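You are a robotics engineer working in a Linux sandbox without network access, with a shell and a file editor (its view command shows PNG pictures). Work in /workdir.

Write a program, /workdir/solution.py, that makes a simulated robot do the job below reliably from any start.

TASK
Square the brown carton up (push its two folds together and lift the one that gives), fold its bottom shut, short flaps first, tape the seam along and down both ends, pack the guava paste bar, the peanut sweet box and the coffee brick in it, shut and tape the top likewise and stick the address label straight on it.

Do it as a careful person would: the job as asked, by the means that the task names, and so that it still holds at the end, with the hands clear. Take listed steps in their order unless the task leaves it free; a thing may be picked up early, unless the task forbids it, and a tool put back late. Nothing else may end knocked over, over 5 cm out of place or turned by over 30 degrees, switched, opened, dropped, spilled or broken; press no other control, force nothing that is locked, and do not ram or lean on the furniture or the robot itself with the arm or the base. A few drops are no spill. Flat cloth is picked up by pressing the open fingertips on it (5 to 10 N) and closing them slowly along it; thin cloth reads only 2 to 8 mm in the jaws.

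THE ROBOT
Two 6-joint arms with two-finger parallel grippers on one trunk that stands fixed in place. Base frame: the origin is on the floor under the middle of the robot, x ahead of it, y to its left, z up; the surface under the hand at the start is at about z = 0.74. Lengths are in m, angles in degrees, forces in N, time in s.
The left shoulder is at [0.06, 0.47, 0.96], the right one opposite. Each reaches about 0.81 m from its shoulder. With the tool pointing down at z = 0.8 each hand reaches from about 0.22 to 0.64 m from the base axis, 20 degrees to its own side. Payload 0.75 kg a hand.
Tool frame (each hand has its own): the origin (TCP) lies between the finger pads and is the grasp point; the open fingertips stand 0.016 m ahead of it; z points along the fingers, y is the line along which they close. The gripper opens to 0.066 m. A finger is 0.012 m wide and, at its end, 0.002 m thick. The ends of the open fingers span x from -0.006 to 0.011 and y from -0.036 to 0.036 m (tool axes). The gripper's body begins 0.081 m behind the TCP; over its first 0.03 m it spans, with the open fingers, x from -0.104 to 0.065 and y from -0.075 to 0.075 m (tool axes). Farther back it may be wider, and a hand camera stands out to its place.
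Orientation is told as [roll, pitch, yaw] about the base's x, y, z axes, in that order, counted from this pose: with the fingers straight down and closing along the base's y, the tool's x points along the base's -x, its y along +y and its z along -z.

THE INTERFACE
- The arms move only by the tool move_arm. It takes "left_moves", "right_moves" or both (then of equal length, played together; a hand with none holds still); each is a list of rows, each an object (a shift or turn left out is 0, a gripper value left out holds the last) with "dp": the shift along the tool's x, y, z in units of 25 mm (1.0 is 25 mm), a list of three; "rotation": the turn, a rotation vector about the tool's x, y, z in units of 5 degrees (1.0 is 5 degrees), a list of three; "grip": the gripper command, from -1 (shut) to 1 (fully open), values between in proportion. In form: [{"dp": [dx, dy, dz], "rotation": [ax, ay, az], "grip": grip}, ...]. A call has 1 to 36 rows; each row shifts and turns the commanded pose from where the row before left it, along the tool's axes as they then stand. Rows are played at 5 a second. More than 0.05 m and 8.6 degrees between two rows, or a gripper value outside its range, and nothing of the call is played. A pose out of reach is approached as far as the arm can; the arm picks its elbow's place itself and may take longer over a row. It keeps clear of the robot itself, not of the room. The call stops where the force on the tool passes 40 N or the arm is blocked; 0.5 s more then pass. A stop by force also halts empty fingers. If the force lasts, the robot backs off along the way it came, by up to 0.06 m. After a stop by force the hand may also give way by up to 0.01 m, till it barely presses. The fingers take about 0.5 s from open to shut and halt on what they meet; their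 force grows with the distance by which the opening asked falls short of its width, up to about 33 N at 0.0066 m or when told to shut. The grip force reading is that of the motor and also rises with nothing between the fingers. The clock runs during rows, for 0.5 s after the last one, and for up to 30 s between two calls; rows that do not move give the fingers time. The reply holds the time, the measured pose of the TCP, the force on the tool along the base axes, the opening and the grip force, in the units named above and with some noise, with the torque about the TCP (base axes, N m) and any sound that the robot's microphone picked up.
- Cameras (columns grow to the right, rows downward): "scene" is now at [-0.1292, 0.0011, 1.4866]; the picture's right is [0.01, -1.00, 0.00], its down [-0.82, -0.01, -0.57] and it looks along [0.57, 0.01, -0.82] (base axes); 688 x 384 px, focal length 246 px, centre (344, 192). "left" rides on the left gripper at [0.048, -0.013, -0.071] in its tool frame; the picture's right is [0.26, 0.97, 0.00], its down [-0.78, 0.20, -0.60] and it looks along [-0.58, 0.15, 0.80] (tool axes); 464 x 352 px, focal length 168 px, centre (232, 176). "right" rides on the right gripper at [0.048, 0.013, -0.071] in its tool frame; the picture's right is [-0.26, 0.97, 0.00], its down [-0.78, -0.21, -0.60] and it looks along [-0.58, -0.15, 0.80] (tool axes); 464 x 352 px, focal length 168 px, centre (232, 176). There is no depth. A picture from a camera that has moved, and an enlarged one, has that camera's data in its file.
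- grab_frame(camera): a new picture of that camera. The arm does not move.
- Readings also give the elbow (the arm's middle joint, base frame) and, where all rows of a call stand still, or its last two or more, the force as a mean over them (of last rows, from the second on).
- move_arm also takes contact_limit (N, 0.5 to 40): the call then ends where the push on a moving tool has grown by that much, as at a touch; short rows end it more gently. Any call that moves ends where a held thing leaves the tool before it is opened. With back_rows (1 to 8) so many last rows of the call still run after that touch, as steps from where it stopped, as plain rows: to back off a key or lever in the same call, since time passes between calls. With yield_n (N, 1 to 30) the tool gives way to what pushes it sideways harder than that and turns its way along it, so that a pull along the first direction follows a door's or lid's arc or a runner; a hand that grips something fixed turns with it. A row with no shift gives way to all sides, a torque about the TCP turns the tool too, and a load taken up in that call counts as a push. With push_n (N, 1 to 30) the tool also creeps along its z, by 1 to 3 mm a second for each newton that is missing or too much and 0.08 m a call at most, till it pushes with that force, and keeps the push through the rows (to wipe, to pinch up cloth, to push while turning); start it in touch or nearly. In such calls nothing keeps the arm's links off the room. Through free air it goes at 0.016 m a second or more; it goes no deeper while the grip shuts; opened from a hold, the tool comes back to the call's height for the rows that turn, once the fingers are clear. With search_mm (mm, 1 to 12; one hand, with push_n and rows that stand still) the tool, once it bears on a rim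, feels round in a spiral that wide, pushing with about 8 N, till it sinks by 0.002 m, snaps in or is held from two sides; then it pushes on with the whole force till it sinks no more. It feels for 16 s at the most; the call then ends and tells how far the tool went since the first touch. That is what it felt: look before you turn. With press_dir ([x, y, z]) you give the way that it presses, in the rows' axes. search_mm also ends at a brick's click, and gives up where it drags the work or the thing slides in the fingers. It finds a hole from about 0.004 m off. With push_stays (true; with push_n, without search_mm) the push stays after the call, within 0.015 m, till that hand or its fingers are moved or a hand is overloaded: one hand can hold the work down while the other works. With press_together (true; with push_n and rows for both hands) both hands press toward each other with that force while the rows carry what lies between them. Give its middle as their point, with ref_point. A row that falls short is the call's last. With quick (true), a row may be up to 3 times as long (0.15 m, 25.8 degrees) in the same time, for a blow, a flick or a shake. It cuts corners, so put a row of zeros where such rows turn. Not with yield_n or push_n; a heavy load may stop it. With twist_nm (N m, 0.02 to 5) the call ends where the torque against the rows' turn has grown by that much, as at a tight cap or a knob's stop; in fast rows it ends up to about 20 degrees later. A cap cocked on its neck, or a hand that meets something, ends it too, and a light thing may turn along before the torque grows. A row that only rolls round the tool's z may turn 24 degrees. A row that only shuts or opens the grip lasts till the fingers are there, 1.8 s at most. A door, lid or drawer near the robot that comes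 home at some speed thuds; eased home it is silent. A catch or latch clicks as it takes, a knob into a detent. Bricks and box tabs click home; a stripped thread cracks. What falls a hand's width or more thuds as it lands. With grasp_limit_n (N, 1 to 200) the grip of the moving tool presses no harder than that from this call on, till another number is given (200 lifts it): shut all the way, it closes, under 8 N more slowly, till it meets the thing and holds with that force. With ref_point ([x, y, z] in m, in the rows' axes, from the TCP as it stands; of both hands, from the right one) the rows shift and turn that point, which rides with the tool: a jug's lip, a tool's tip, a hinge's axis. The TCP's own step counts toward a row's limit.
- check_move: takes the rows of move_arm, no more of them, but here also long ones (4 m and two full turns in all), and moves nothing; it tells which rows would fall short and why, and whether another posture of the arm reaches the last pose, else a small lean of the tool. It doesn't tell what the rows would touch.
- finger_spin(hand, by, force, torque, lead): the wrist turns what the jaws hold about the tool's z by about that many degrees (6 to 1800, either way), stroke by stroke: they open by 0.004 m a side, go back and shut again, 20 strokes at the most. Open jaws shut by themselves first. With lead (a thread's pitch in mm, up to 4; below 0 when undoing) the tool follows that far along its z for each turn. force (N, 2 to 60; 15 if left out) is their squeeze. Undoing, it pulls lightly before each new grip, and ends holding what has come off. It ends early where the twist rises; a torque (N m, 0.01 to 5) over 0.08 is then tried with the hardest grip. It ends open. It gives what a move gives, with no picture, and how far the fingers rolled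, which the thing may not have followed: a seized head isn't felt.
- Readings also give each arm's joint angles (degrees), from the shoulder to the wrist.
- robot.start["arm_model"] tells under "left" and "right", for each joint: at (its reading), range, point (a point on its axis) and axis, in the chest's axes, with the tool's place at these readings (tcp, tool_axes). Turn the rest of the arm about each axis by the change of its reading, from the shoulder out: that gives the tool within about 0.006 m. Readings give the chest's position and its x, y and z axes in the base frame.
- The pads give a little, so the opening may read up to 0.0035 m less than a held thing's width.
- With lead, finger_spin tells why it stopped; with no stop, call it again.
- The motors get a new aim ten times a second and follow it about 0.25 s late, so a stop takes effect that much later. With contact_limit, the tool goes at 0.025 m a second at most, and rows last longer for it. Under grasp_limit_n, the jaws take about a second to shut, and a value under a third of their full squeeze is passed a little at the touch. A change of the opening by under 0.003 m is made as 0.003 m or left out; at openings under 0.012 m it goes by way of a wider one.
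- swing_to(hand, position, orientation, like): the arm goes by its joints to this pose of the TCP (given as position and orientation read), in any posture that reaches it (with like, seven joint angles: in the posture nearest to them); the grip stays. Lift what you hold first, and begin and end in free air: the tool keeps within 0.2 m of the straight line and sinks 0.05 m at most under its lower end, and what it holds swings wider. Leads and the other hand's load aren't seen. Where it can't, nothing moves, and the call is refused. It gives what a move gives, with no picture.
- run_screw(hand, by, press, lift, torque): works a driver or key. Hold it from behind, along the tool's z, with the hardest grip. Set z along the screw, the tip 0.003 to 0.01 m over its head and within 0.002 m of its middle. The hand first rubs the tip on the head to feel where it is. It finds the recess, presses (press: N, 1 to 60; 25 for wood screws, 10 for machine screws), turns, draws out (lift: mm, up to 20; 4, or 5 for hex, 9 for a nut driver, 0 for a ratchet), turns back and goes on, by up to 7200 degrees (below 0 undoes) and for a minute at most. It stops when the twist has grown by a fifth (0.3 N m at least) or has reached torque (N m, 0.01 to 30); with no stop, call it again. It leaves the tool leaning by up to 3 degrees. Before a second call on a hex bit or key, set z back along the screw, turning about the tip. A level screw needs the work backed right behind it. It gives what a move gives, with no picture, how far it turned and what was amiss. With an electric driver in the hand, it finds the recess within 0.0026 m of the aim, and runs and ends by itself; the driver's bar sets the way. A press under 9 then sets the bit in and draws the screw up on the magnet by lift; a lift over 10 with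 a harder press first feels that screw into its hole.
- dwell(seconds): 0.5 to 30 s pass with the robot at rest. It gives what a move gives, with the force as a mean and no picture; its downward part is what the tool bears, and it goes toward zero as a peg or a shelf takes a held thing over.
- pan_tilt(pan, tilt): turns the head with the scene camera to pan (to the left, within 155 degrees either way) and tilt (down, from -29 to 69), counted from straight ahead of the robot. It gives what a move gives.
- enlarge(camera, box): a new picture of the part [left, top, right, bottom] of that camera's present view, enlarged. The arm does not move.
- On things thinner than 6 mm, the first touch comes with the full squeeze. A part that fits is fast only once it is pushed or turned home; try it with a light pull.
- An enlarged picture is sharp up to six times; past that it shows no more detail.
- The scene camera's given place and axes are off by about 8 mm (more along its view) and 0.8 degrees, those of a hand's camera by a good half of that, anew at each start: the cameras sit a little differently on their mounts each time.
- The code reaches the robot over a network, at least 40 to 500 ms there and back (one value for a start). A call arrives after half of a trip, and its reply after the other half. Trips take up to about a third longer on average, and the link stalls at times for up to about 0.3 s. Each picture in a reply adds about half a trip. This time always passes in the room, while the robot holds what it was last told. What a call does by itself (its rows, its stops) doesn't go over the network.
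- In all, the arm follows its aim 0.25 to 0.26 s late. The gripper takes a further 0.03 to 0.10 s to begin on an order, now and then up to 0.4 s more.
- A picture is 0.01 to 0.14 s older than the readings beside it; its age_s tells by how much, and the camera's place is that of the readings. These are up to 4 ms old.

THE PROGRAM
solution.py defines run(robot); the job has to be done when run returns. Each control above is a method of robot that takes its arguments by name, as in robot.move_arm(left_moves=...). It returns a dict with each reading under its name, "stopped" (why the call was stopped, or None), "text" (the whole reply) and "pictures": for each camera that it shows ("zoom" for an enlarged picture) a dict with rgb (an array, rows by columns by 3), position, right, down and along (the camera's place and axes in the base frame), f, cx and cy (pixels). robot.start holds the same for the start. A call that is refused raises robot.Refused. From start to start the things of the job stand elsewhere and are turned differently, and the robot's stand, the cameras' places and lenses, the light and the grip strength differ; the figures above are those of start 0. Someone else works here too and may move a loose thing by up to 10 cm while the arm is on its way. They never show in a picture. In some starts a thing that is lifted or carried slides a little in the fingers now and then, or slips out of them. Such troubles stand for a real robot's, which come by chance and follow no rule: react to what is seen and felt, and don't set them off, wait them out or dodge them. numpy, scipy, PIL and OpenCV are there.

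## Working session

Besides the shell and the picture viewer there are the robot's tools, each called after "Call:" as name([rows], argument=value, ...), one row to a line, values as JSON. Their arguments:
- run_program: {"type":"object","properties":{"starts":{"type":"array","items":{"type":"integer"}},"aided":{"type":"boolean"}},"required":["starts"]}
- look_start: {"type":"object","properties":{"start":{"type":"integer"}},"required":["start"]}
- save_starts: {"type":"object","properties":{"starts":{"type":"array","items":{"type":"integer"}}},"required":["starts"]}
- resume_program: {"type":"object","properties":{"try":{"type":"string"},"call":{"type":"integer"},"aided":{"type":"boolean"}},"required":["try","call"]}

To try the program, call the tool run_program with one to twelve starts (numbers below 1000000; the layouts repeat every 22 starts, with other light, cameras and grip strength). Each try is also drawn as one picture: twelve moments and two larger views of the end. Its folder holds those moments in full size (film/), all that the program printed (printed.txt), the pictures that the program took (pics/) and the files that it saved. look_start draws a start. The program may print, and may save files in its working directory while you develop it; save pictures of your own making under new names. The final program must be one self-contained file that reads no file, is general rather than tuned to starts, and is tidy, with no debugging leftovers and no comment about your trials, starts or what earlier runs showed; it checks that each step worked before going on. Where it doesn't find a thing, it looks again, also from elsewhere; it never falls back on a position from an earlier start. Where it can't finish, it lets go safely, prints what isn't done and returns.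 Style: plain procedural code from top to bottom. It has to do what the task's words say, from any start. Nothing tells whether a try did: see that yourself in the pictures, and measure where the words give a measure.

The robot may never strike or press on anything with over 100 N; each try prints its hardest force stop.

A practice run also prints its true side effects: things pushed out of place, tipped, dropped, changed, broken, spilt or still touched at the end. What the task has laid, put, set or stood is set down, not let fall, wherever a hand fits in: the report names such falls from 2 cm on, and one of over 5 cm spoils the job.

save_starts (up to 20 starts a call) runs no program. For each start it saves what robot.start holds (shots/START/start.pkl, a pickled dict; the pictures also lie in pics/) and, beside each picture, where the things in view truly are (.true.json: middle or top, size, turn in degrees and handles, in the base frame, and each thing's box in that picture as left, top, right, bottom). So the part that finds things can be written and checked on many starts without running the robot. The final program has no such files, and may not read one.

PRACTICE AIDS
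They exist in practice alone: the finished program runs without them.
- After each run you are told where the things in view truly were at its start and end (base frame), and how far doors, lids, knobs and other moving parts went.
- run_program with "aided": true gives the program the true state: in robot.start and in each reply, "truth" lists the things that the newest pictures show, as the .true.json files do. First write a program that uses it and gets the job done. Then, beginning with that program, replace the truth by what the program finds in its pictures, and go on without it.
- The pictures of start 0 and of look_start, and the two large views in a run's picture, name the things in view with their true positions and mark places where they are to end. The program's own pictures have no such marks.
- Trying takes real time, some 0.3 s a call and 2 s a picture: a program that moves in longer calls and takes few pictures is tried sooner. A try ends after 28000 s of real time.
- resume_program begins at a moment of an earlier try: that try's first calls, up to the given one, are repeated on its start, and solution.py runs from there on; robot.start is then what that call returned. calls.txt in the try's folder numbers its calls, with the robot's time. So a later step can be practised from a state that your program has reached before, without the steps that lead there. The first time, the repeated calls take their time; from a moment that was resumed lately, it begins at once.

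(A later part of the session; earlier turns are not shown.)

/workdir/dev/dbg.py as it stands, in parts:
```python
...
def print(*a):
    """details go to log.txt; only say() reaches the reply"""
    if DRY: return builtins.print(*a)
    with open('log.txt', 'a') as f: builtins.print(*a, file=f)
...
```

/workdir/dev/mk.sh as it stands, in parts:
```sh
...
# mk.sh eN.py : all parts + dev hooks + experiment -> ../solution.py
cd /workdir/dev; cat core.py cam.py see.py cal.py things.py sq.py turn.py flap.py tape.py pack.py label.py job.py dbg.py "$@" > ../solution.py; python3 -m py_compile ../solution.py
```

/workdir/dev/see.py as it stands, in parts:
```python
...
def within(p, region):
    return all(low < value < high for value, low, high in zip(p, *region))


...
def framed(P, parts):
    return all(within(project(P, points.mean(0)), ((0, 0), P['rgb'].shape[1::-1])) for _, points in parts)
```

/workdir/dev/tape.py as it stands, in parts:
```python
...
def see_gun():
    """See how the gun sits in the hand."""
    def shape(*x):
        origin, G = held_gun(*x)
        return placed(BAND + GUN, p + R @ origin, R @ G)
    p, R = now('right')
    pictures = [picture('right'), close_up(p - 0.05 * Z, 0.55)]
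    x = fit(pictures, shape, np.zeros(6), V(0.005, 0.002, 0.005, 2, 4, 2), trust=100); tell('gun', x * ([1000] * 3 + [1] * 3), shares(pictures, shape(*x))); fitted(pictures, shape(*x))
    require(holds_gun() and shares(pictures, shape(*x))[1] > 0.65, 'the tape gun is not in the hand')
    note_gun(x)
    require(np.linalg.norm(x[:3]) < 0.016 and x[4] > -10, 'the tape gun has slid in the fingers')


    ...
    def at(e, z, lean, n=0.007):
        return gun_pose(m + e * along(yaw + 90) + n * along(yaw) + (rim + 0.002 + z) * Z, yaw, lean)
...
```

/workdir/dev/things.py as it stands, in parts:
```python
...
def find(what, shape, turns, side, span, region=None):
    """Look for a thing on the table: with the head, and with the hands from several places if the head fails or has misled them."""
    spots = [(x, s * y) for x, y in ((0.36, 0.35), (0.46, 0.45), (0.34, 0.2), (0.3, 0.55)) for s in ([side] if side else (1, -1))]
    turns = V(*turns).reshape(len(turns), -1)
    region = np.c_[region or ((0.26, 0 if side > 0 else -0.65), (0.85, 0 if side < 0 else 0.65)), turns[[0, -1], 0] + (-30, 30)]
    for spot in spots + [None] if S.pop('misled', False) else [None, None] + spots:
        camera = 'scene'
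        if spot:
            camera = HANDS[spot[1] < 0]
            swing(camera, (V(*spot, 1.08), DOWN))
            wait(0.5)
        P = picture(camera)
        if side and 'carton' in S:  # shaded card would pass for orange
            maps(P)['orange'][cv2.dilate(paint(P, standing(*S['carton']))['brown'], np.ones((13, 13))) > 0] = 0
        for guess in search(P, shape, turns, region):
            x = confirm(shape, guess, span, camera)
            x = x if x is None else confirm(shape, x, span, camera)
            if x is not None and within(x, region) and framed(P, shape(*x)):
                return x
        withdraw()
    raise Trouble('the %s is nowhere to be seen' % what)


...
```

View /tmp/m.png

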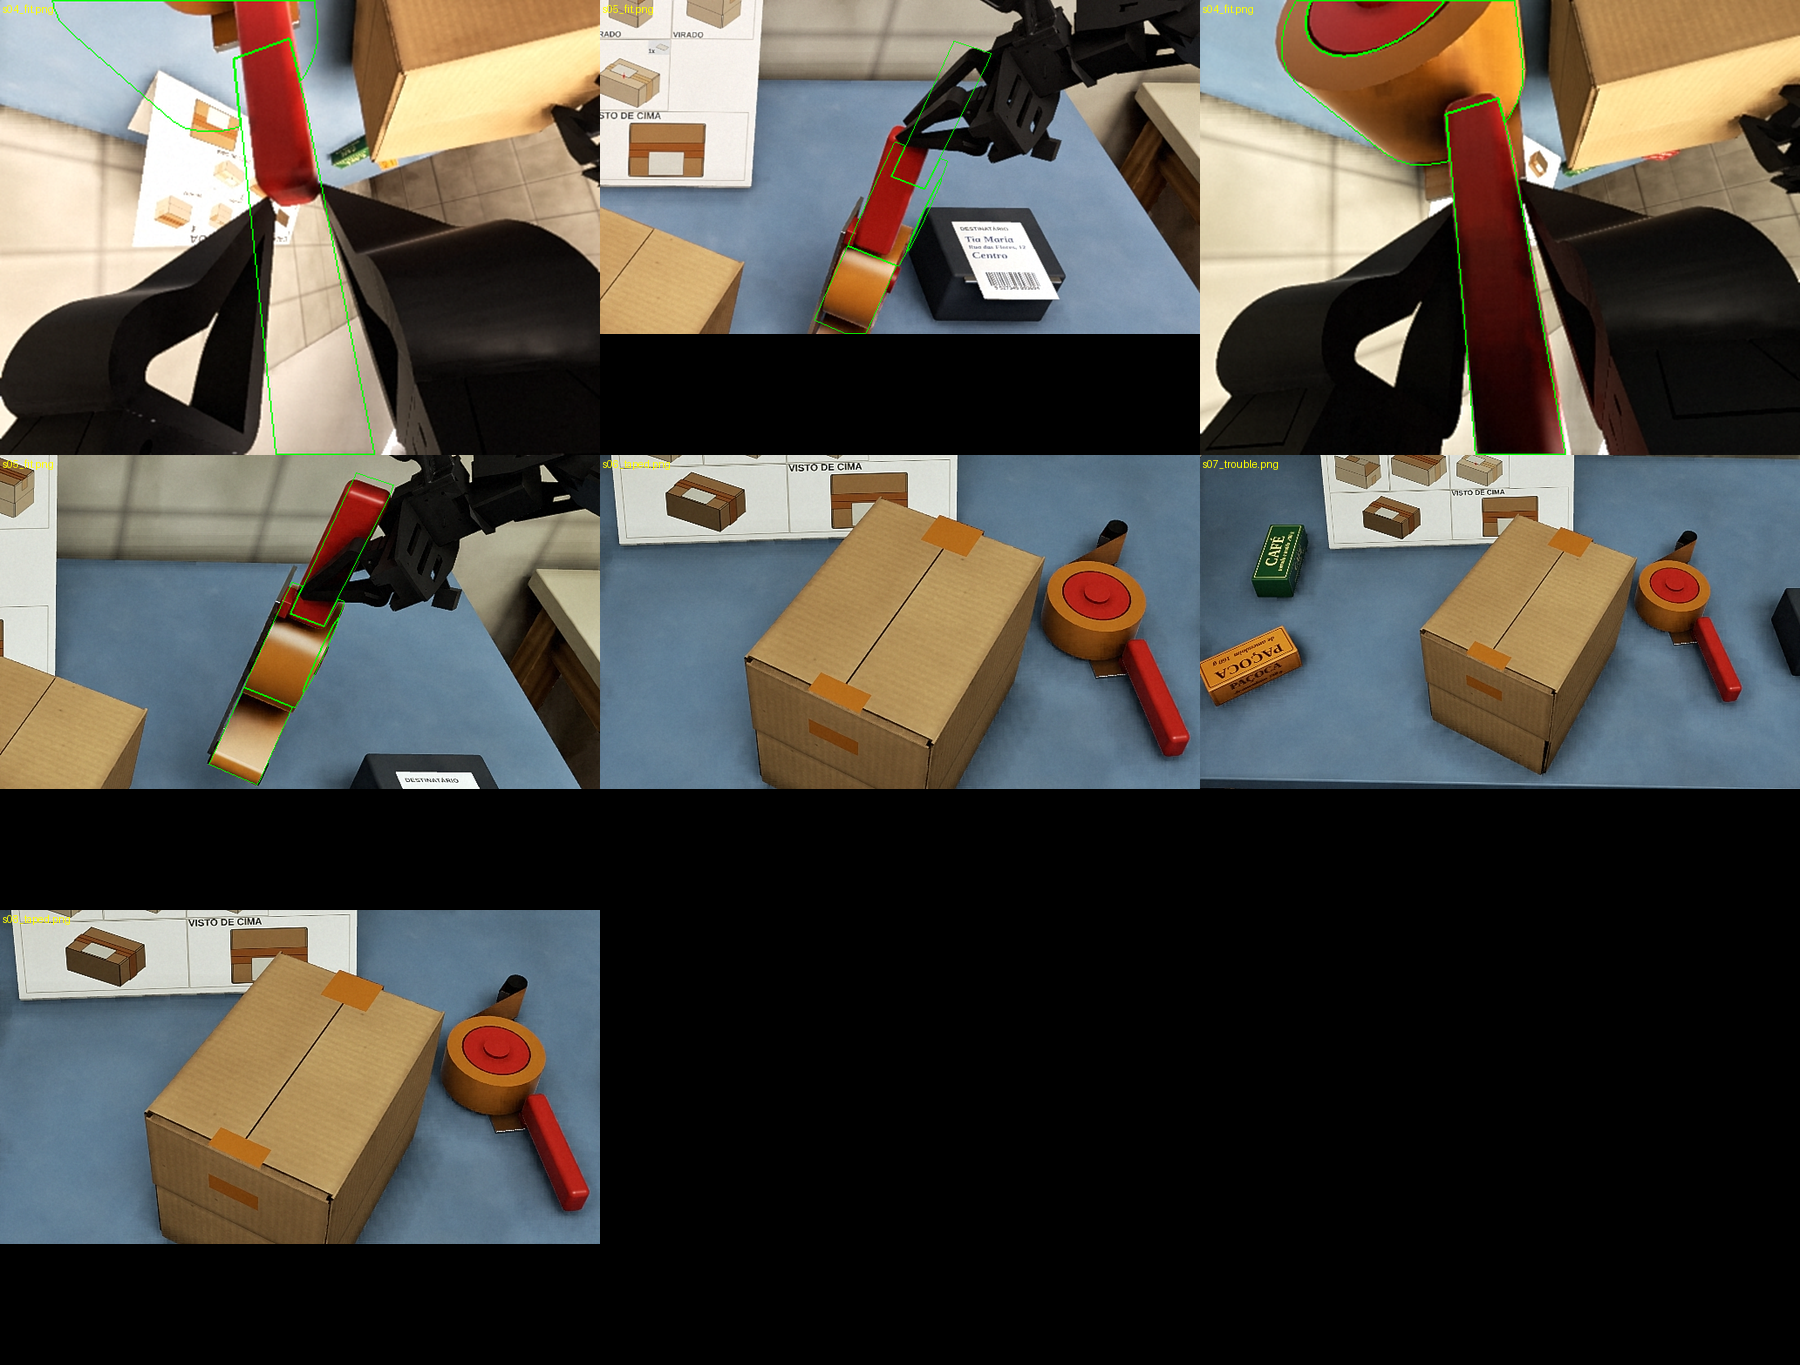

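```bash
cd /workdir/dev; cat > k123.py <<'E'
import glob,re,numpy as np
np.set_printoptions(precision=1,suppress=True,linewidth=200)
R=[]
for f in sorted(glob.glob('../runs/1[4-7]?_start*/log.txt')):
    if int(f.split('/')[2][:3])<143: continue
    t=open(f).read()
    for m in re.finditer(r'\n   gun \[(.*?)\] (.*?)(?=\n   gun \[|\nSTEP|\Z)',t,re.S):
        x=np.array(m.group(1).split(),float); b=m.group(2)
        r=re.findall(r'roll (-?\d+),12,0 at (-?\d+),(-?\d+),(-?\d+) .*',b); 
        L=re.findall(r'roll -?\d+,12,0 at.*',b)
        R.append((f[8:-8],x,np.mean([int(k[3]) for k in r]) if r else 0,len(L),sum('rip' in l for l in L),'not all along' in b))
print(len(R)); A=np.array([r[1] for r in R if r[3]]); print(np.percentile(A,(0,5,25,50,75,95,100),axis=0)); print(np.percentile([r[2] for r in R if r[3]],(0,5,50,95,100)))
for r in sorted(R,key=lambda r:-np.linalg.norm(r[1][:3]))[:25]: print(r[0],r[1],round(np.linalg.norm(r[1][:3]),1),round(r[2],1),*r[3:])
print('gaps')
for r in R:
    if r[3]>r[4]+2 or r[5]: print(r[0],r[1],round(np.linalg.norm(r[1][:3]),1),round(r[2],1),*r[3:])
E
python3 k123.py
```

```text
110
[[-0.4 -1.9 -4.8 -3.4 -5.3 -2.4]
 [ 2.9 -1.  -3.3 -2.3 -3.5 -1.6]
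 [ 4.2 -0.5 -0.7 -1.4 -2.3 -0.7]
 [ 5.5  0.   0.9 -1.1 -1.7 -0.2]
 [ 6.6  0.4  2.4 -0.7 -1.1  0.5]
 [ 8.6  1.   4.8 -0.1 -0.2  0.9]
 [10.   1.1 11.4  0.9  0.5  1.7]]
[ 7.4  9.8 13.  16.4 19.1]
179_start8009 [25.2  2.7 19.  -0.9 -3.3 -0.4] 31.7 0 0 0 False
177_start8032 [-12.4   0.7  17.2   1.7 -15.6   1.1] 21.2 0 0 0 False
179_start8017 [ 9.9  0.1 11.4 -1.7 -5.3  0.2] 15.1 17.4 32 2 True
177_start8032 [ 8.   0.1  7.7 -2.9 -3.3 -2.2] 11.1 7.4 16 10 False
178_start8043 [10.   0.9 -2.2 -1.4 -0.6 -0.2] 10.3 13.8 16 10 False
145_start61 [ 6.9 -1.9  7.1 -2.2 -2.9 -1.2] 10.1 11.9 9 9 False
145_start1015 [ 8.5 -0.6  4.9 -1.5 -1.2 -1.2] 9.9 9.2 9 9 False
178_start8038 [ 9.5  0.8  0.9 -1.3  0.5 -0.9] 9.6 12.2 14 11 False
169_start0 [ 8.9  0.5  3.5 -1.2 -1.7 -0.3] 9.5 12.1 16 10 False
179_start8040 [ 8.2  0.   4.5 -1.4 -2.4  0. ] 9.3 14.5 16 10 False
145_start1004 [ 7.9 -0.6 -4.6 -1.9 -1.  -1.1] 9.1 13.0 9 9 False
152_start3003 [ 8.8  0.1  0.4 -2.3 -0.7 -1. ] 8.8 11.2 12 12 False
145_start1015 [ 8.1 -0.3  3.2 -1.3 -1.1 -1. ] 8.7 11.4 9 9 False
178_start8058 [ 8.6  0.3 -0.1 -0.7  0.2 -1.2] 8.6 12.8 14 11 False
145_start1001 [ 8.1  1.   2.3 -1.7 -1.  -1.2] 8.4 10.1 13 7 False
178_start8043 [ 8.1  1.  -2.  -1.1 -1.5 -0. ] 8.4 12.9 14 11 False
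152_start3010 [ 8.3  0.4  0.3 -0.9 -1.5 -0.3] 8.3 10.0 16 11 False
152_start3010 [ 8.   0.6  1.9 -1.3 -1.9 -0.6] 8.3 11.0 16 10 False
144_start1004 [ 7.7  0.7 -2.7 -1.7 -1.5 -1.4] 8.2 0 0 0 False
171_start13 [ 7.7 -0.7  1.4 -2.6 -0.2 -1.8] 7.9 10.0 16 10 False
179_start8027 [ 7.8  0.6  0.6 -1.9 -1.5 -1.2] 7.8 13.0 16 11 False
145_start1002 [ 7.6 -0.8  1.2 -1.1 -0.3 -0.6] 7.7 12.0 13 7 False
145_start61 [ 6.7 -1.5  3.6 -1.5 -1.4 -1. ] 7.7 10.1 9 9 False
178_start8055 [ 7.5 -0.6  0.5 -0.7 -0.5  0.5] 7.6 11.1 14 11 False
152_start3003 [ 7.5  0.3  0.3 -2.  -0.7 -1. ] 7.5 9.8 16 10 False
gaps
145_start1001 [ 8.1  1.   2.3 -1.7 -1.  -1.2] 8.4 10.1 13 7 False
145_start1001 [ 6.5  0.9  2.2 -1.5 -2.1 -0.9] 6.9 11.5 13 7 False
145_start1002 [ 6.1 -0.6  2.2 -1.4 -1.5 -0.2] 6.5 12.3 13 8 False
145_start1002 [ 7.6 -0.8  1.2 -1.1 -0.3 -0.6] 7.7 12.0 13 7 False
145_start1003 [ 4.7 -0.8  0.1 -0.5 -1.5  0.8] 4.7 16.1 13 7 False
145_start1003 [ 5.6 -1.  -1.5 -0.8 -0.4  0.4] 5.9 15.3 11 8 False
145_start1012 [ 3.5  0.2  1.7 -0.9 -2.3  0.3] 3.9 14.0 13 7 False
145_start1012 [ 7.3  0.2 -0.4 -1.4  0.2 -0.2] 7.4 13.1 13 7 False
145_start1013 [ 6.8  1.1  1.1 -1.  -1.9 -0.7] 7.0 17.0 11 8 False
145_start1014 [ 6.6 -0.2  1.5 -1.3 -1.2  0.7] 6.7 11.2 13 7 False
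145_start1016 [ 6.  -0.  -1.3 -0.2 -0.9 -0.5] 6.2 14.2 13 8 False
145_start1016 [ 4.2 -0.6 -3.6 -0.1 -0.6 -0.6] 5.5 13.2 11 8 False
145_start47 [ 4.9  0.6 -0.8 -0.3 -1.9  0.5] 5.0 16.3 13 7 False
145_start47 [ 4.8  0.2 -1.3 -0.2 -1.4  0.4] 4.9 16.5 11 8 False
145_start58 [ 1.9 -0.6 -1.6  0.4 -4.3  1.4] 2.5 12.2 13 7 False
145_start58 [-0.4 -0.1 -2.8  0.9 -5.   1.7] 2.8 13.4 11 8 False
149_start47 [ 4.6  0.3 -0.7  0.1 -1.9  0.6] 4.7 16.0 16 10 False
150_start47 [ 5.1  0.3 -1.3 -0.1 -1.6  0.6] 5.3 16.0 17 10 True
150_start47 [ 4.7  0.5  0.2 -0.3 -2.2  0.6] 4.7 16.1 17 10 False
152_start3003 [ 7.5  0.3  0.3 -2.  -0.7 -1. ] 7.5 9.8 16 10 False
152_start3005 [ 6.3  0.1  3.2 -3.4 -1.8 -2.4] 7.0 10.0 16 10 False
152_start3005 [ 6.2  0.1  2.6 -3.  -1.2 -2.2] 6.7 10.3 17 10 False
152_start3010 [ 8.3  0.4  0.3 -0.9 -1.5 -0.3] 8.3 10.0 16 11 False
152_start3010 [ 8.   0.6  1.9 -1.3 -1.9 -0.6] 8.3 11.0 16 10 False
167_start1 [ 4.6  0.5  5.6 -1.8 -3.4 -0.9] 7.3 9.9 14 11 False
167_start2 [ 5.3  0.2  1.1 -0.8 -2.   0.9] 5.4 16.0 16 10 False
167_start5 [ 4.7 -0.5  0.3 -1.4 -1.9 -0.1] 4.8 13.6 16 10 False
167_start7 [ 5.8  0.2 -0.2 -0.9 -2.  -0.5] 5.8 13.0 14 11 False
168_start10 [ 2.6  0.2  1.4 -0.6 -3.2  0.8] 3.0 14.4 16 10 False
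168_start6 [ 7.2 -0.4  0.8 -2.1 -0.7 -1.7] 7.2 12.0 16 10 False
169_start0 [ 8.9  0.5  3.5 -1.2 -1.7 -0.3] 9.5 12.1 16 10 False
169_start10 [ 3.1  0.   0.2 -0.9 -2.9  0.9] 3.1 13.7 12 12 True
169_start10 [ 3.7 -0.   0.4 -0.7 -2.7  0.9] 3.7 13.2 14 11 True
169_start10 [ 4.2  0.  -0.9 -0.8 -1.9  0.9] 4.3 13.8 12 12 True
169_start3 [ 4.9  0.3 -0.1 -0.5 -1.   0.1] 4.9 18.0 15 11 False
169_start4 [ 5.7 -1.  -3.6 -1.   0.3  0.4] 6.8 15.1 15 11 False
169_start8 [ 4.2 -0.2 -2.  -0.3 -0.4  0.9] 4.6 13.1 28 4 True
169_start8 [ 3.4 -0.8 -0.9 -0.7 -1.   0.7] 3.6 13.7 32 2 True
169_start8 [ 4.8 -0.1 -1.6 -0.6 -0.4  0.7] 5.1 13.8 17 10 False
169_start9 [ 4.8 -0.2  1.  -1.  -1.8 -0.1] 4.9 13.6 16 10 False
171_start13 [ 7.7 -0.7  1.4 -2.6 -0.2 -1.8] 7.9 10.0 16 10 False
171_start15 [ 4.6 -0.5  0.3 -2.8 -1.  -1.3] 4.6 11.7 14 11 False
171_start16 [ 3.6  0.3  1.8 -0.1 -2.7 -0.6] 4.1 14.4 18 10 False
171_start17 [ 5.7 -1.5  3.7 -1.  -1.3  0.2] 7.0 9.4 14 11 False
172_start11 [ 4.7 -0.1  2.4 -1.6 -2.  -0.3] 5.3 11.0 16 10 False
177_start6005 [ 6.4 -0.2  2.4 -1.7 -1.6 -0.7] 6.9 10.2 14 11 False
177_start6005 [ 5.6 -0.4  1.4 -1.4 -1.3 -0.8] 5.8 10.4 14 11 False
177_start6011 [ 6.4 -1.  -1.  -1.5 -1.  -0.2] 6.6 19.1 15 11 False
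177_start6011 [ 6.  -0.5 -0.7 -1.1 -1.4  0.2] 6.1 13.0 16 10 False
177_start8001 [ 5.2  0.4  0.5 -1.4 -1.2 -0.2] 5.2 11.8 18 10 False
177_start8001 [ 5.6  0.1 -0.9 -2.1 -0.3 -0.3] 5.7 13.7 14 11 False
177_start8003 [ 5.4 -0.9  4.8 -1.1 -2.7 -0.2] 7.3 13.7 14 11 False
177_start8003 [ 5.9 -0.8  1.9 -1.  -1.5 -0.3] 6.2 13.9 14 11 False
177_start8008 [ 6.2 -0.2  2.6 -1.9 -1.3 -1.3] 6.7 9.9 16 10 False
177_start8008 [ 5.5 -0.1  3.1 -1.3 -1.9 -1.1] 6.3 10.6 16 10 False
177_start8013 [ 5.5 -1.  -0.6 -0.9 -1.6  0.2] 5.6 12.5 16 10 False
177_start8013 [ 3.8 -0.9 -1.2 -0.5 -2.2  0.5] 4.1 14.3 16 10 False
177_start8032 [ 8.   0.1  7.7 -2.9 -3.3 -2.2] 11.1 7.4 16 10 False
177_start8032 [ 5.5  0.5  3.8 -2.3 -2.7 -2.2] 6.7 8.0 17 10 False
178_start8009 [ 4.1  0.3  2.2 -0.5 -2.2  0.2] 4.7 11.1 14 11 False
178_start8010 [ 3.9  1.1  1.2 -0.  -2.2  0.7] 4.2 13.4 16 10 False
178_start8010 [ 4.6  1.1  1.2 -0.2 -2.   0.5] 4.9 13.8 16 10 False
178_start8015 [ 4.8 -0.1  0.3 -1.2 -1.9 -0.2] 4.8 14.0 16 10 False
178_start8015 [ 6.6 -0.3  1.8 -1.2 -1.3 -0.7] 6.9 13.0 18 10 False
178_start8033 [ 5.2 -0.3  3.4 -1.1 -2.4 -0.6] 6.2 11.6 14 11 False
178_start8033 [ 4.5 -0.2  3.6 -0.8 -2.5 -0.5] 5.8 11.6 14 11 False
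178_start8035 [ 3.7  0.6 -1.8 -0.6 -2.7  0.5] 4.2 13.2 16 10 False
178_start8038 [ 5.7  1.   2.8 -0.7 -1.9  0.2] 6.4 12.0 16 10 False
178_start8038 [ 9.5  0.8  0.9 -1.3  0.5 -0.9] 9.6 12.2 14 11 False
178_start8043 [ 8.1  1.  -2.  -1.1 -1.5 -0. ] 8.4 12.9 14 11 False
178_start8043 [10.   0.9 -2.2 -1.4 -0.6 -0.2] 10.3 13.8 16 10 False
178_start8055 [ 7.5 -0.6  0.5 -0.7 -0.5  0.5] 7.6 11.1 14 11 False
178_start8055 [ 6.6 -0.7 -0.1 -0.9 -0.5  0.5] 6.7 13.0 18 9 False
178_start8058 [ 6.3  0.4  1.3 -0.6 -1.7 -0.7] 6.5 13.1 14 11 False
178_start8058 [ 8.6  0.3 -0.1 -0.7  0.2 -1.2] 8.6 12.8 14 11 False
179_start8009 [ 4.1  0.2  2.2 -1.  -2.3 -0.1] 4.6 10.3 14 11 False
179_start8009 [ 3.9  0.2  3.3 -1.  -2.5 -0.5] 5.1 10.9 17 10 False
179_start8017 [ 9.9  0.1 11.4 -1.7 -5.3  0.2] 15.1 17.4 32 2 True
179_start8017 [ 4.7 -0.1  0.4 -1.1 -1.6  0.1] 4.7 12.9 14 11 False
179_start8017 [ 5.  -0.2  0.8 -1.  -1.7  0.2] 5.1 13.4 14 11 False
179_start8025 [ 3.3 -0.7  2.6 -1.  -2.   0.4] 4.3 10.4 14 11 False
179_start8025 [ 4.9 -1.3  1.9 -0.5 -1.3  0.6] 5.4 12.4 14 11 False
179_start8026 [ 6.2  0.4  2.9 -1.5 -2.8 -1.5] 6.9 9.4 14 11 False
179_start8026 [ 5.6  0.1  3.7 -1.6 -3.5 -1.6] 6.7 10.6 15 11 False
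179_start8027 [ 7.8  0.6  0.6 -1.9 -1.5 -1.2] 7.8 13.0 16 11 False
179_start8027 [ 3.3  0.6  0.9 -1.  -2.9 -0.2] 3.4 15.0 14 11 False
179_start8040 [ 8.2  0.   4.5 -1.4 -2.4  0. ] 9.3 14.5 16 10 False
```

```bash
cd /workdir/dev; python3 - <<'E'
import glob,re,numpy as np
n=0
for f in sorted(glob.glob('../runs/1[67]?_start*/log.txt')):
    for l in open(f):
        m=re.match(r'   seen (?!stays)(\S+) (\S+) \[(.*?)\] moved \[(.*?)\] vis (\S+) col (\S+) spilt (\S+)',l)
        if m:
            n+=1; d=np.array(m.group(4).split(),float)
            if np.hypot(*d[:2])>35 and float(m.group(6))>0.77: print(f[8:-8],l.strip())
print(n)
E
```

```text
165_start5005 seen red4 right [ 738 -694    7  232] moved [ 63 -53 -33  52] vis 0.08 col 0.90 spilt 0.10
165_start5005 seen brown5 scene [404  25  76] moved [-6 65 13] vis 0.94 col 0.99 spilt 0.03
166_start5005 seen brown5 scene [404  25  76] moved [-6 65 13] vis 0.94 col 0.99 spilt 0.03
166_start5005 seen red4 right [738  22 214 160] moved [ 43  32  54 -20] vis 0.69 col 0.85 spilt 0.44
167_start3 seen red3 right [ 252 -250   94   23] moved [-21 -30  14  23] vis 0.64 col 0.85 spilt 0.49
167_start3 seen red3 right [ 706 -285    5  -71] moved [ 35   6   5 -71] vis 0.12 col 0.81 spilt 0.00
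167_start3 seen red3 right [ 709 -288    3  -29] moved [ 42 -11  -7 -29] vis 0.11 col 0.79 spilt 0.00
167_start3 seen red3 right [ 708 -289    3    3] moved [ 40 -12  -7   3] vis 0.11 col 0.79 spilt 0.00
167_start3 seen red3 right [ 222 -133   81   17] moved [-47  -1  11  17] vis 0.45 col 0.87 spilt 0.61
167_start3 seen red3 right [ 250 -259   88   38] moved [-20 -43   8  38] vis 0.61 col 0.95 spilt 0.66
167_start3 seen red3 right [ 708 -288    3   -6] moved [ 41 -11  -7  -6] vis 0.11 col 0.80 spilt 0.00
167_start4 seen brown5 scene [434  32  86] moved [28 66 26] vis 0.91 col 1.00 spilt 0.09
167_start4 seen red4 right [ 845 -164 -190  206] moved [ 41 -45 -20  26] vis 0.67 col 0.85 spilt 0.43
167_start6 seen brown5 scene [324 168  92] moved [-76 196  30] vis 0.92 col 0.99 spilt 0.04
167_start6 seen red4 right [ 702 -784  -28  281] moved [ 127 -149  -78  101] vis 0.14 col 0.95 spilt 0.14
167_start6 seen red3 right [643 -28 -48 -32] moved [ 50 -23  12 -32] vis 0.08 col 0.93 spilt 0.07
167_start6 seen red4 right [652 -17 -29 180] moved [ 37 -14   1   0] vis 0.06 col 0.99 spilt 0.08
167_start6 seen red4 right [ 643 -890   33  198] moved [ 148 -244   -7   18] vis 0.12 col 0.99 spilt 0.56
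167_start6 seen red4 right [ 705 -784  -28  264] moved [ 121 -147  -78   84] vis 0.13 col 0.98 spilt 0.24
167_start6 seen red4 right [645 -25 -33 202] moved [ 31 -23  -3  22] vis 0.06 col 0.97 spilt 0.16
167_start6 seen red3 right [628 -34 -54  10] moved [ 35 -30   6  10] vis 0.08 col 0.95 spilt 0.08
167_start6 seen red4 right [ 654 -953  -69  178] moved [ 192 -308 -119  178] vis 0.24 col 0.99 spilt 0.67
167_start6 seen red4 right [ 550 -795  -17  316] moved [  65 -152  -77  136] vis 0.13 col 0.95 spilt 0.56
167_start6 seen red4 right [ 707 -791  -25  298] moved [ 114 -144  -65  118] vis 0.14 col 0.98 spilt 0.18
167_start6 seen red3 right [643 -27 -48 -70] moved [ 50 -22  12 -70] vis 0.08 col 0.92 spilt 0.07
167_start6 seen red4 right [ 667 -916   49  212] moved [ 200 -267    9   32] vis 0.12 col 1.00 spilt 0.53
167_start6 seen red4 right [ 708 -772  -24  265] moved [ 133 -136  -74   85] vis 0.13 col 0.97 spilt 0.15
167_start6 seen red3 right [630 -36 -55   4] moved [ 37 -31   5   4] vis 0.08 col 0.92 spilt 0.09
167_start6 seen red4 right [644 -26 -33 190] moved [ 42 -10   7  10] vis 0.06 col 0.97 spilt 0.13
167_start6 seen red4 right [ 282 -917   81  376] moved [-197 -274   31  196] vis 0.71 col 1.00 spilt 0.40
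167_start6 seen red4 right [ 711 -772  -22  259] moved [ 137 -133  -72   79] vis 0.13 col 0.99 spilt 0.11
167_start6 seen red4 right [636 -30 -37 193] moved [ 34 -14   3  13] vis 0.07 col 0.87 spilt 0.18
167_start6 seen red3 right [639 -30 -50 -28] moved [ 46 -27  10 -28] vis 0.08 col 0.91 spilt 0.08
167_start6 seen red4 right [ 623 -864   14  226] moved [ 159 -227  -36   46] vis 0.11 col 0.98 spilt 0.38
168_start0 seen red3 right [ 550 -671    0   14] moved [ 37 -29 -20  14] vis 0.42 col 0.94 spilt 0.11
168_start0 seen red4 right [ 580 -699    4  195] moved [ 54 -63 -36  15] vis 0.32 col 0.88 spilt 0.13
168_start0 seen red3 right [ 470 -721    9  313] moved [ 45 -74 -41  43] vis 0.43 col 0.91 spilt 0.37
168_start0 seen red4 right [ 581 -704    1  199] moved [ 66 -70 -39  19] vis 0.32 col 0.90 spilt 0.15
168_start0 seen red3 right [ 474 -723    9  310] moved [ 42 -73 -41  40] vis 0.41 col 0.88 spilt 0.34
168_start0 seen red3 right [ 486 -735   -9   17] moved [ 54 -86 -49  17] vis 0.40 col 0.81 spilt 0.41
168_start0 seen red3 right [ 540 -655   20  272] moved [ 42 -13 -10   2] vis 0.38 col 0.96 spilt 0.11
168_start0 seen red3 right [ 549 -672    0   15] moved [ 49 -30 -20  15] vis 0.42 col 0.90 spilt 0.11
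168_start0 seen red4 right [ 579 -705    0  203] moved [ 66 -70 -40  23] vis 0.33 col 0.91 spilt 0.14
168_start0 seen red4 right [ 482 -756  -16  118] moved [  58 -110  -56  118] vis 0.33 col 1.00 spilt 0.52
168_start0 seen red3 right [ 492 -731    4  249] moved [ 46 -83 -46  69] vis 0.36 col 0.89 spilt 0.43
168_start0 seen red3 right [ 542 -655   20  285] moved [ 38 -15 -10  15] vis 0.37 col 0.97 spilt 0.10
168_start0 seen red4 right [ 574 -701    3  214] moved [ 47 -51 -27  34] vis 0.33 col 0.91 spilt 0.14
168_start0 seen red3 right [ 551 -672    0    3] moved [ 45 -32 -20   3] vis 0.42 col 0.95 spilt 0.09
168_start0 seen red3 right [ 476 -737   -8  278] moved [ 54 -95 -68   8] vis 0.37 col 0.98 spilt 0.56
168_start0 seen red3 right [ 543 -653   22  276] moved [ 42 -14  -8   6] vis 0.37 col 0.97 spilt 0.11
168_start0 seen red4 right [ 579 -700    3  222] moved [ 54 -50 -27  42] vis 0.33 col 0.88 spilt 0.14
168_start0 seen red3 right [ 549 -672   -1   38] moved [ 45 -33 -21  38] vis 0.42 col 0.92 spilt 0.11
168_start10 seen red3 right [344 -20 115 -21] moved [-34  45   5 -21] vis 0.81 col 0.93 spilt 0.00
168_start10 seen red3 right [ 589 -677   -2   27] moved [ 23 -39 -22  27] vis 0.22 col 0.85 spilt 0.03
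168_start10 seen red3 right [ 251 -217  142   18] moved [-49  36   2  18] vis 0.48 col 0.96 spilt 0.00
168_start11 seen red4 right [209 -88 165 224] moved [-64 -42  35  44] vis 0.98 col 1.00 spilt 0.04
168_start11 seen red3 right [ 204 -132 -179  110] moved [-56  55 -39  20] vis 0.98 col 0.99 spilt 0.00
168_start11 seen red3 scene [ 320 -178   -2  298] moved [-37  -1  -2  28] vis 0.70 col 0.93 spilt 0.11
168_start11 seen red3 scene [ 321 -177   -2  297] moved [-36   0  -2  27] vis 0.71 col 0.93 spilt 0.11
168_start11 seen red3 scene [ 321 -177   -2  298] moved [-36  -1  -2  28] vis 0.71 col 0.93 spilt 0.11
168_start3 seen red3 right [ 749 -396  192   52] moved [ 68 -37  32 -38] vis 0.68 col 0.79 spilt 0.21
168_start3 seen red4 right [ 756 -736  135  138] moved [ 328 -123  -15  -42] vis 0.01 col 0.93 spilt 0.04
168_start3 seen red3 right [ 215 -162   85   33] moved [-49 -27  15  33] vis 0.59 col 0.88 spilt 0.58
168_start3 seen red3 right [ 216 -178   96  308] moved [-21 -42   3  33] vis 0.79 col 0.91 spilt 0.57
168_start3 seen red4 right [ 206 -157   95  134] moved [-60 -31  15  44] vis 0.97 col 0.93 spilt 0.59
168_start3 seen red4 right [ 711 -410    2  142] moved [ 37  61   2 -38] vis 0.13 col 0.86 spilt 0.11
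168_start3 seen red4 right [ 656 -680   10  178] moved [ 58 -34 -20  -2] vis 0.17 col 0.81 spilt 0.12
168_start3 seen red3 right [ 206 -179   97  299] moved [-62 -40  17  29] vis 0.90 col 0.81 spilt 0.50
168_start3 seen red4 right [ 228 -142   98  104] moved [-40 -12  18  14] vis 0.72 col 0.83 spilt 0.79
168_start3 seen red3 right [ 219 -129   83   12] moved [-47   9  13  12] vis 0.46 col 0.91 spilt 0.58
168_start3 seen red4 right [ 212 -145  124  218] moved [-57 -22  34  38] vis 0.55 col 0.84 spilt 0.65
168_start3 seen red4 right [ 726 -413   -8  144] moved [ 41  54   2 -36] vis 0.15 col 0.85 spilt 0.09
168_start3 seen red3 right [ 685 -422  -26  228] moved [ 32  65 -26 -42] vis 0.15 col 0.79 spilt 0.14
168_start3 seen red3 right [ 266 -246   94  309] moved [  6 -46  -3  25] vis 0.71 col 0.85 spilt 0.41
168_start3 seen red4 right [ 254 -255   85   60] moved [-18 -46   5  60] vis 0.71 col 0.83 spilt 0.62
168_start3 seen red3 right [ 845 -746  126   27] moved [ 269 -121   96 -153] vis 0.18 col 0.83 spilt 0.00
168_start3 seen red4 right [ 290 -131   83   57] moved [ 24  49  -7 -33] vis 0.90 col 0.98 spilt 0.27
168_start3 seen red3 right [ 753 -422  -75   -8] moved [ 53  40 -25  -8] vis 0.27 col 0.79 spilt 0.09
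168_start3 seen red3 right [ 254 -247   93   18] moved [-18 -32  13  18] vis 0.62 col 0.94 spilt 0.49
168_start3 seen red3 right [ 239 -168   83  311] moved [-31 -28   3  41] vis 0.48 col 0.92 spilt 0.40
168_start3 seen red4 right [ 227 -149   86  133] moved [-44 -19   6  43] vis 0.61 col 0.88 spilt 0.54
168_start3 seen red3 right [ 268 -158   82   19] moved [  3 -50  -8  19] vis 0.87 col 0.93 spilt 0.29
168_start3 seen red4 right [ 290 -132   84  133] moved [  6 -48  -6  43] vis 0.89 col 0.97 spilt 0.27
168_start3 seen red3 right [ 264 -244   99  296] moved [  3 -37  -1  26] vis 0.72 col 0.79 spilt 0.46
168_start3 seen red4 right [ 650 -676   12  177] moved [ 41 -33 -18  -3] vis 0.19 col 0.80 spilt 0.08
168_start3 seen red3 right [ 239 -167   85  302] moved [-24 -26   5  32] vis 0.48 col 0.87 spilt 0.48
168_start3 seen red4 right [ 222 -144  102   98] moved [-41 -14  22   8] vis 0.80 col 0.92 spilt 0.77
168_start3 seen red4 right [ 220 -142   99  203] moved [-45 -17   9  23] vis 0.37 col 0.86 spilt 0.36
168_start3 seen red4 right [ 283 -127   98  217] moved [-20 -54   8  37] vis 0.93 col 0.92 spilt 0.41
168_start3 seen red3 right [ 271 -154   81   39] moved [  2 -66  -9  39] vis 0.90 col 0.95 spilt 0.36
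168_start4 seen brown5 scene [ 526  189 -123] moved [ 124  222 -183] vis 0.81 col 0.97 spilt 0.58
168_start4 seen brown5 scene [522 180  53  44] moved [ 26 -28  23  -8] vis 0.79 col 0.97 spilt 0.65
168_start4 seen brown5 left [492 127  44  25] moved [40  1 30 25] vis 0.80 col 0.96 spilt 0.27
168_start4 seen brown5 left [495 135  49  80] moved [42  9 34 28] vis 0.80 col 0.96 spilt 0.27
168_start4 seen brown5 scene [508 198  37] moved [ 13  62 -12] vis 0.84 col 0.95 spilt 0.52
168_start4 seen red4 right [613   4  61 175] moved [20 30  1 -5] vis 0.03 col 0.98 spilt 0.02
168_start4 seen red3 right [615   4  46  16] moved [32 24 -4 16] vis 0.10 col 0.97 spilt 0.00
168_start4 seen red3 right [562  28  82 257] moved [ -6  44  12 -13] vis 0.08 col 0.97 spilt 0.02
168_start4 seen red3 right [605   9  51  -2] moved [22 29  1 -2] vis 0.10 col 0.97 spilt 0.00
168_start4 seen red3 right [579  23  74 266] moved [12 39  4 -4] vis 0.09 col 0.99 spilt 0.00
168_start4 seen red4 scene [843 -22   0  52] moved [210  78   0 -38] vis 0.03 col 0.84 spilt 0.63
168_start4 seen red3 right [589  22  59  21] moved [ 6 42  9 21] vis 0.09 col 1.00 spilt 0.00
168_start4 seen red3 right [558  30  84 247] moved [ -9  46  14 -23] vis 0.08 col 0.98 spilt 0.04
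168_start4 seen red3 right [586  23  61 -23] moved [  4  43  11 -23] vis 0.09 col 1.00 spilt 0.01
168_start4 seen red3 right [583  21  72 266] moved [17 38  2 -4] vis 0.09 col 0.98 spilt 0.00
168_start4 seen red4 right [530  34  96 134] moved [ 27  33 -14  44] vis 0.19 col 0.95 spilt 0.00
168_start4 seen red3 right [505 -39 108 314] moved [ 36   5 -22  44] vis 0.11 col 0.95 spilt 0.00
168_start4 seen red3 right [583  24  62   2] moved [ 0 43 12  2] vis 0.09 col 1.00 spilt 0.00
168_start4 seen red3 right [589  20  69 257] moved [ 21  35  -1 -13] vis 0.09 col 0.99 spilt 0.00
168_start4 seen red4 right [575  28  76  45] moved [ 73  28 -34 -45] vis 0.17 col 1.00 spilt 0.00
168_start8 seen brown5 scene [329  84  61] moved [-66 113  -1] vis 0.85 col 1.00 spilt 0.00
168_start8 seen red3 right [ 616  -58 -194   -4] moved [ 46  10 -24  -4] vis 0.18 col 0.92 spilt 0.01
168_start8 seen red4 right [ 615  -50 -145  139] moved [ 47  15 -15 -41] vis 0.17 col 0.93 spilt 0.01
168_start8 seen red4 right [561 118  98  45] moved [ 67  65 -42 -45] vis 0.62 col 0.85 spilt 0.02
168_start8 seen red3 right [515  94 108  43] moved [ 34  91 -42  43] vis 0.66 col 0.81 spilt 0.02
168_start8 seen red3 right [638 -99  41 290] moved [-60 -40  21  20] vis 0.04 col 0.83 spilt 0.00
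168_start8 seen red3 right [ 612  -44 -171  -43] moved [ 51  15 -21 -43] vis 0.17 col 0.91 spilt 0.01
168_start8 seen red4 right [ 613  -47 -139  157] moved [ 47  19  -9 -23] vis 0.15 col 0.94 spilt 0.01
168_start8 seen red4 right [576 120  91 125] moved [ 81  66 -49  35] vis 0.63 col 0.87 spilt 0.02
168_start8 seen red3 right [548 108  93  -9] moved [ 60  90 -47  -9] vis 0.73 col 0.85 spilt 0.03
168_start8 seen red3 right [ 565 -586  -57  117] moved [-75  55 -17  27] vis 0.03 col 0.80 spilt 0.18
168_start8 seen red3 right [556 -52 -43 -29] moved [ -7  55   7 -29] vis 0.11 col 0.82 spilt 0.13
168_start8 seen red4 right [ 637 -113   57  132] moved [-59 -43  27  42] vis 0.03 col 0.81 spilt 0.00
168_start8 seen red3 right [ 612  -43 -170  -21] moved [ 51  16 -20 -21] vis 0.18 col 0.92 spilt 0.01
168_start8 seen red4 right [ 615  -50 -146  138] moved [ 48  16 -16 -42] vis 0.15 col 0.96 spilt 0.01
168_start8 seen red3 right [550 110  91 -21] moved [-16  45  11 -21] vis 0.75 col 0.88 spilt 0.04
168_start8 seen red4 right [593 -27 -91 181] moved [  8  62 -31   1] vis 0.22 col 0.81 spilt 0.10
168_start8 seen red3 right [ 611  -38 -136  -17] moved [ -2  57   4 -17] vis 0.15 col 0.84 spilt 0.14
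168_start8 seen red3 right [639 -98  40 296] moved [-59 -39  20  26] vis 0.05 col 0.81 spilt 0.00
168_start8 seen red3 right [ 603  -32 -149  -41] moved [ 44  29   1 -41] vis 0.17 col 0.90 spilt 0.01
168_start8 seen red4 right [ 606  -35 -121  148] moved [ 41  33   9 -32] vis 0.14 col 0.91 spilt 0.01
168_start8 seen red3 right [553 110  90 -36] moved [-13  46  10 -36] vis 0.73 col 0.87 spilt 0.04
168_start8 seen red4 right [610 120  76  62] moved [  3  37   6 -28] vis 0.64 col 0.89 spilt 0.05
168_start8 seen red3 right [557 -30 -72 -35] moved [ 37  22   8 -35] vis 0.13 col 0.94 spilt 0.01
168_start8 seen red4 right [ 615  -50 -145  139] moved [ 47  14 -15 -41] vis 0.16 col 0.94 spilt 0.02
168_start8 seen red4 right [542 112 108  47] moved [ 34  46 -22 -43] vis 0.61 col 0.83 spilt 0.02
168_start8 seen red3 right [ 595  -32 -111    3] moved [  7  56 -11   3] vis 0.13 col 0.84 spilt 0.13
169_start10 seen brown5 scene [411  23  72] moved [11 54 13] vis 0.90 col 0.99 spilt 0.18
169_start11 seen brown5 scene [347 -16  46] moved [-60  17 -15] vis 0.93 col 0.99 spilt 0.02
169_start11 seen red4 scene [ 482 -260  -63  165] moved [-27  53  -3 -15] vis 0.39 col 0.87 spilt 0.05
169_start11 seen red4 scene [ 437 -119  117   75] moved [ 31  35 -23 -15] vis 0.08 col 0.93 spilt 0.01
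169_start11 seen red3 scene [460 -71  88 -25] moved [ 47  75 -32 -25] vis 0.10 col 0.88 spilt 0.33
169_start11 seen red3 scene [436 -95 112 229] moved [ 23  50 -18 -41] vis 0.08 col 0.95 spilt 0.03
169_start11 seen red4 scene [ 483 -260  -64  166] moved [-28  54  -4 -14] vis 0.39 col 0.87 spilt 0.05
169_start11 seen red4 scene [ 438 -119  116   74] moved [ 31  35 -24 -16] vis 0.08 col 0.94 spilt 0.00
169_start11 seen red3 scene [ 445 -102  109  241] moved [ 31  44 -21 -29] vis 0.08 col 0.91 spilt 0.04
169_start11 seen red3 scene [444 -97 110 -61] moved [ 29  49 -10 -61] vis 0.08 col 0.92 spilt 0.07
169_start12 seen brown5 scene [368  -9  64] moved [-30  23   3] vis 0.93 col 0.99 spilt 0.07
169_start12 seen red3 scene [ 460 -148  -51  122] moved [ 154 -192  -21  122] vis 0.06 col 0.78 spilt 0.12
169_start12 seen brown5 scene [452  89  64] moved [ 5 36  0] vis 0.92 col 0.99 spilt 0.12
169_start4 seen brown5 scene [490 189 -39] moved [ 87 222 -99] vis 0.89 col 1.00 spilt 0.08
169_start8 seen brown5 scene [377  43  74] moved [-20  72  13] vis 0.89 col 0.99 spilt 0.06
169_start9 seen brown5 scene [372 -28  51] moved [-39  13 -12] vis 0.92 col 0.99 spilt 0.02
171_start11 seen red3 scene [ 475 -144  -41   15] moved [ 173 -131  -11   15] vis 0.05 col 0.95 spilt 0.00
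171_start12 seen brown5 scene [357 -17  56] moved [-47  19  -5] vis 0.93 col 0.98 spilt 0.02
171_start16 seen brown5 scene [343 -19  47] moved [-54   6 -15] vis 0.93 col 0.98 spilt 0.00
171_start8 seen brown5 scene [350  93  74] moved [-49 123  13] vis 0.84 col 0.99 spilt 0.03
177_start8001 seen green1 left [642 335  33] moved [-36 -19   3] vis 0.38 col 0.99 spilt 0.00
177_start8009 seen brown1 scene [497  62   1   0] moved [ 23 -30   1  -2] vis 0.98 col 0.97 spilt 0.00
177_start8009 seen brown1 scene [500  77   1   1] moved [ 19 -30   1  -1] vis 0.98 col 0.97 spilt 0.00
177_start8009 seen brown1 scene [440 789 -12 107] moved [-62 149 -27  17] vis 0.75 col 1.00 spilt 0.30
177_start8009 seen brown1 scene [410 811   4 108] moved [-31  22  16   0] vis 0.62 col 1.00 spilt 0.36
177_start8009 seen brown1 scene [ 584  147    4 -175] moved [-258   28   49 -205] vis 0.95 col 0.79 spilt 0.00
177_start8009 seen brown1 scene [615   3  77  55] moved [-183 -141   47   53] vis 0.66 col 0.88 spilt 0.07
177_start8009 seen brown1 scene [ 771   -5  -96 -296] moved [ -10  -98  -51 -356] vis 0.81 col 0.93 spilt 0.33
177_start8009 seen brown1 scene [ 612    3  -89 -229] moved [-159    8    7   67] vis 1.00 col 1.00 spilt 0.50
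177_start8009 seen brown1 scene [442 788 -12 107] moved [-62 150 -27  17] vis 0.76 col 1.00 spilt 0.28
177_start8009 seen brown1 scene [403 811   1 105] moved [-39  22  13  -2] vis 0.62 col 1.00 spilt 0.34
177_start8009 seen brown1 scene [ 585  147    3 -174] moved [-257   29   48 -204] vis 0.94 col 0.79 spilt 0.00
177_start8009 seen brown1 scene [614   2  77  56] moved [-183 -142   47   54] vis 0.66 col 0.88 spilt 0.07
177_start8009 seen brown1 scene [ 771   -4  -96 -439] moved [ -10  -98  -51 -499] vis 0.81 col 0.93 spilt 0.33
177_start8009 seen brown1 scene [ 611   23  -89 -385] moved [-160   27    7   54] vis 1.00 col 1.00 spilt 0.34
177_start8009 seen brown1 scene [ 585  147    3 -164] moved [-257   29   48 -194] vis 0.94 col 0.79 spilt 0.00
177_start8009 seen brown1 scene [537   7  80  45] moved [-261 -137   50   43] vis 0.73 col 0.89 spilt 0.06
177_start8009 seen brown1 scene [696  14 -89  31] moved [-85 -80 -44 -29] vis 0.88 col 0.93 spilt 0.10
177_start8009 seen brown1 scene [611  13 -88  20] moved [-85  -2   0 -11] vis 0.97 col 1.00 spilt 0.14
177_start8009 seen brown1 scene [472  -1   5  88] moved [-108  -18    5   -2] vis 0.95 col 0.99 spilt 0.11
177_start8009 seen brown1 scene [468  -1   5  88] moved [-98 -32 -10  -2] vis 0.95 col 0.99 spilt 0.11
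177_start8009 seen brown5 scene [512 -29   7] moved [ 95 -24   6] vis 0.93 col 0.83 spilt 0.16
179_start8009 seen red3 right [ 535 -350  151  301] moved [ 32 -48  -3  31] vis 0.88 col 0.90 spilt 0.15
179_start8009 seen red3 right [ 536 -351  152  269] moved [ 35 -52  -3  -1] vis 0.89 col 0.90 spilt 0.15
179_start8009 seen red4 right [ 329 -185  -91  211] moved [-20 106 -34  31] vis 0.77 col 0.87 spilt 0.23
3913
```

```bash
cd /workdir/dev; python3 - <<'E'
s=open('things.py').read()
old="            if x is not None and within(x, region) and framed(P, shape(*x)):"
new="            if x is not None and np.linalg.norm((x - guess)[:2]) < 0.08 and within(x, region) and framed(P, shape(*x)):"
assert old in s; open('things.py','w').write(s.replace(old,new))
s=open('tape.py').read()
old="np.linalg.norm(x[:3]) < 0.016 and"
assert old in s; open('tape.py','w').write(s.replace(old,"np.linalg.norm(x[:3]) < 0.013 and"))
E
python3 final.py; mkdir -p old/f180; cp core.py cam.py see.py cal.py things.py sq.py turn.py flap.py tape.py pack.py label.py job.py ../solution.py old/f180/; md5sum ../solution.py; wc ../solution.py; grep -n "say(\|tell(\|sh(\|snap(\|keep(\|note(\|truth\|open(" ../solution.py | head; grep -n "#" ../solution.py | grep -v "# ---"
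```

```text
unused ['run']
semicolons [5]
1759 lines, longest 163
97ec1cf9e70aed94daa4e9bf8f86f182  ../solution.py
 1758 10894 78402 ../solution.py
470:    warm = (hue > 17) & (hue < np.where(val > 0.95, 64, 50))  # glare turns these hues yellow
731:        if side and 'carton' in S:  # shaded card would pass for orange
1129:        with suppress(Trouble):  # the move ends early if the flap shifts in the jaws, and leaving with them shut would drag the carton
1256:    for squeeze in (16, 200):  # eased for a moment, the grip lets the gun swing down to its rest against the hand
1355:        if roll % 180:  # it comes down on its edge, and has to be leant over toward its plate
```

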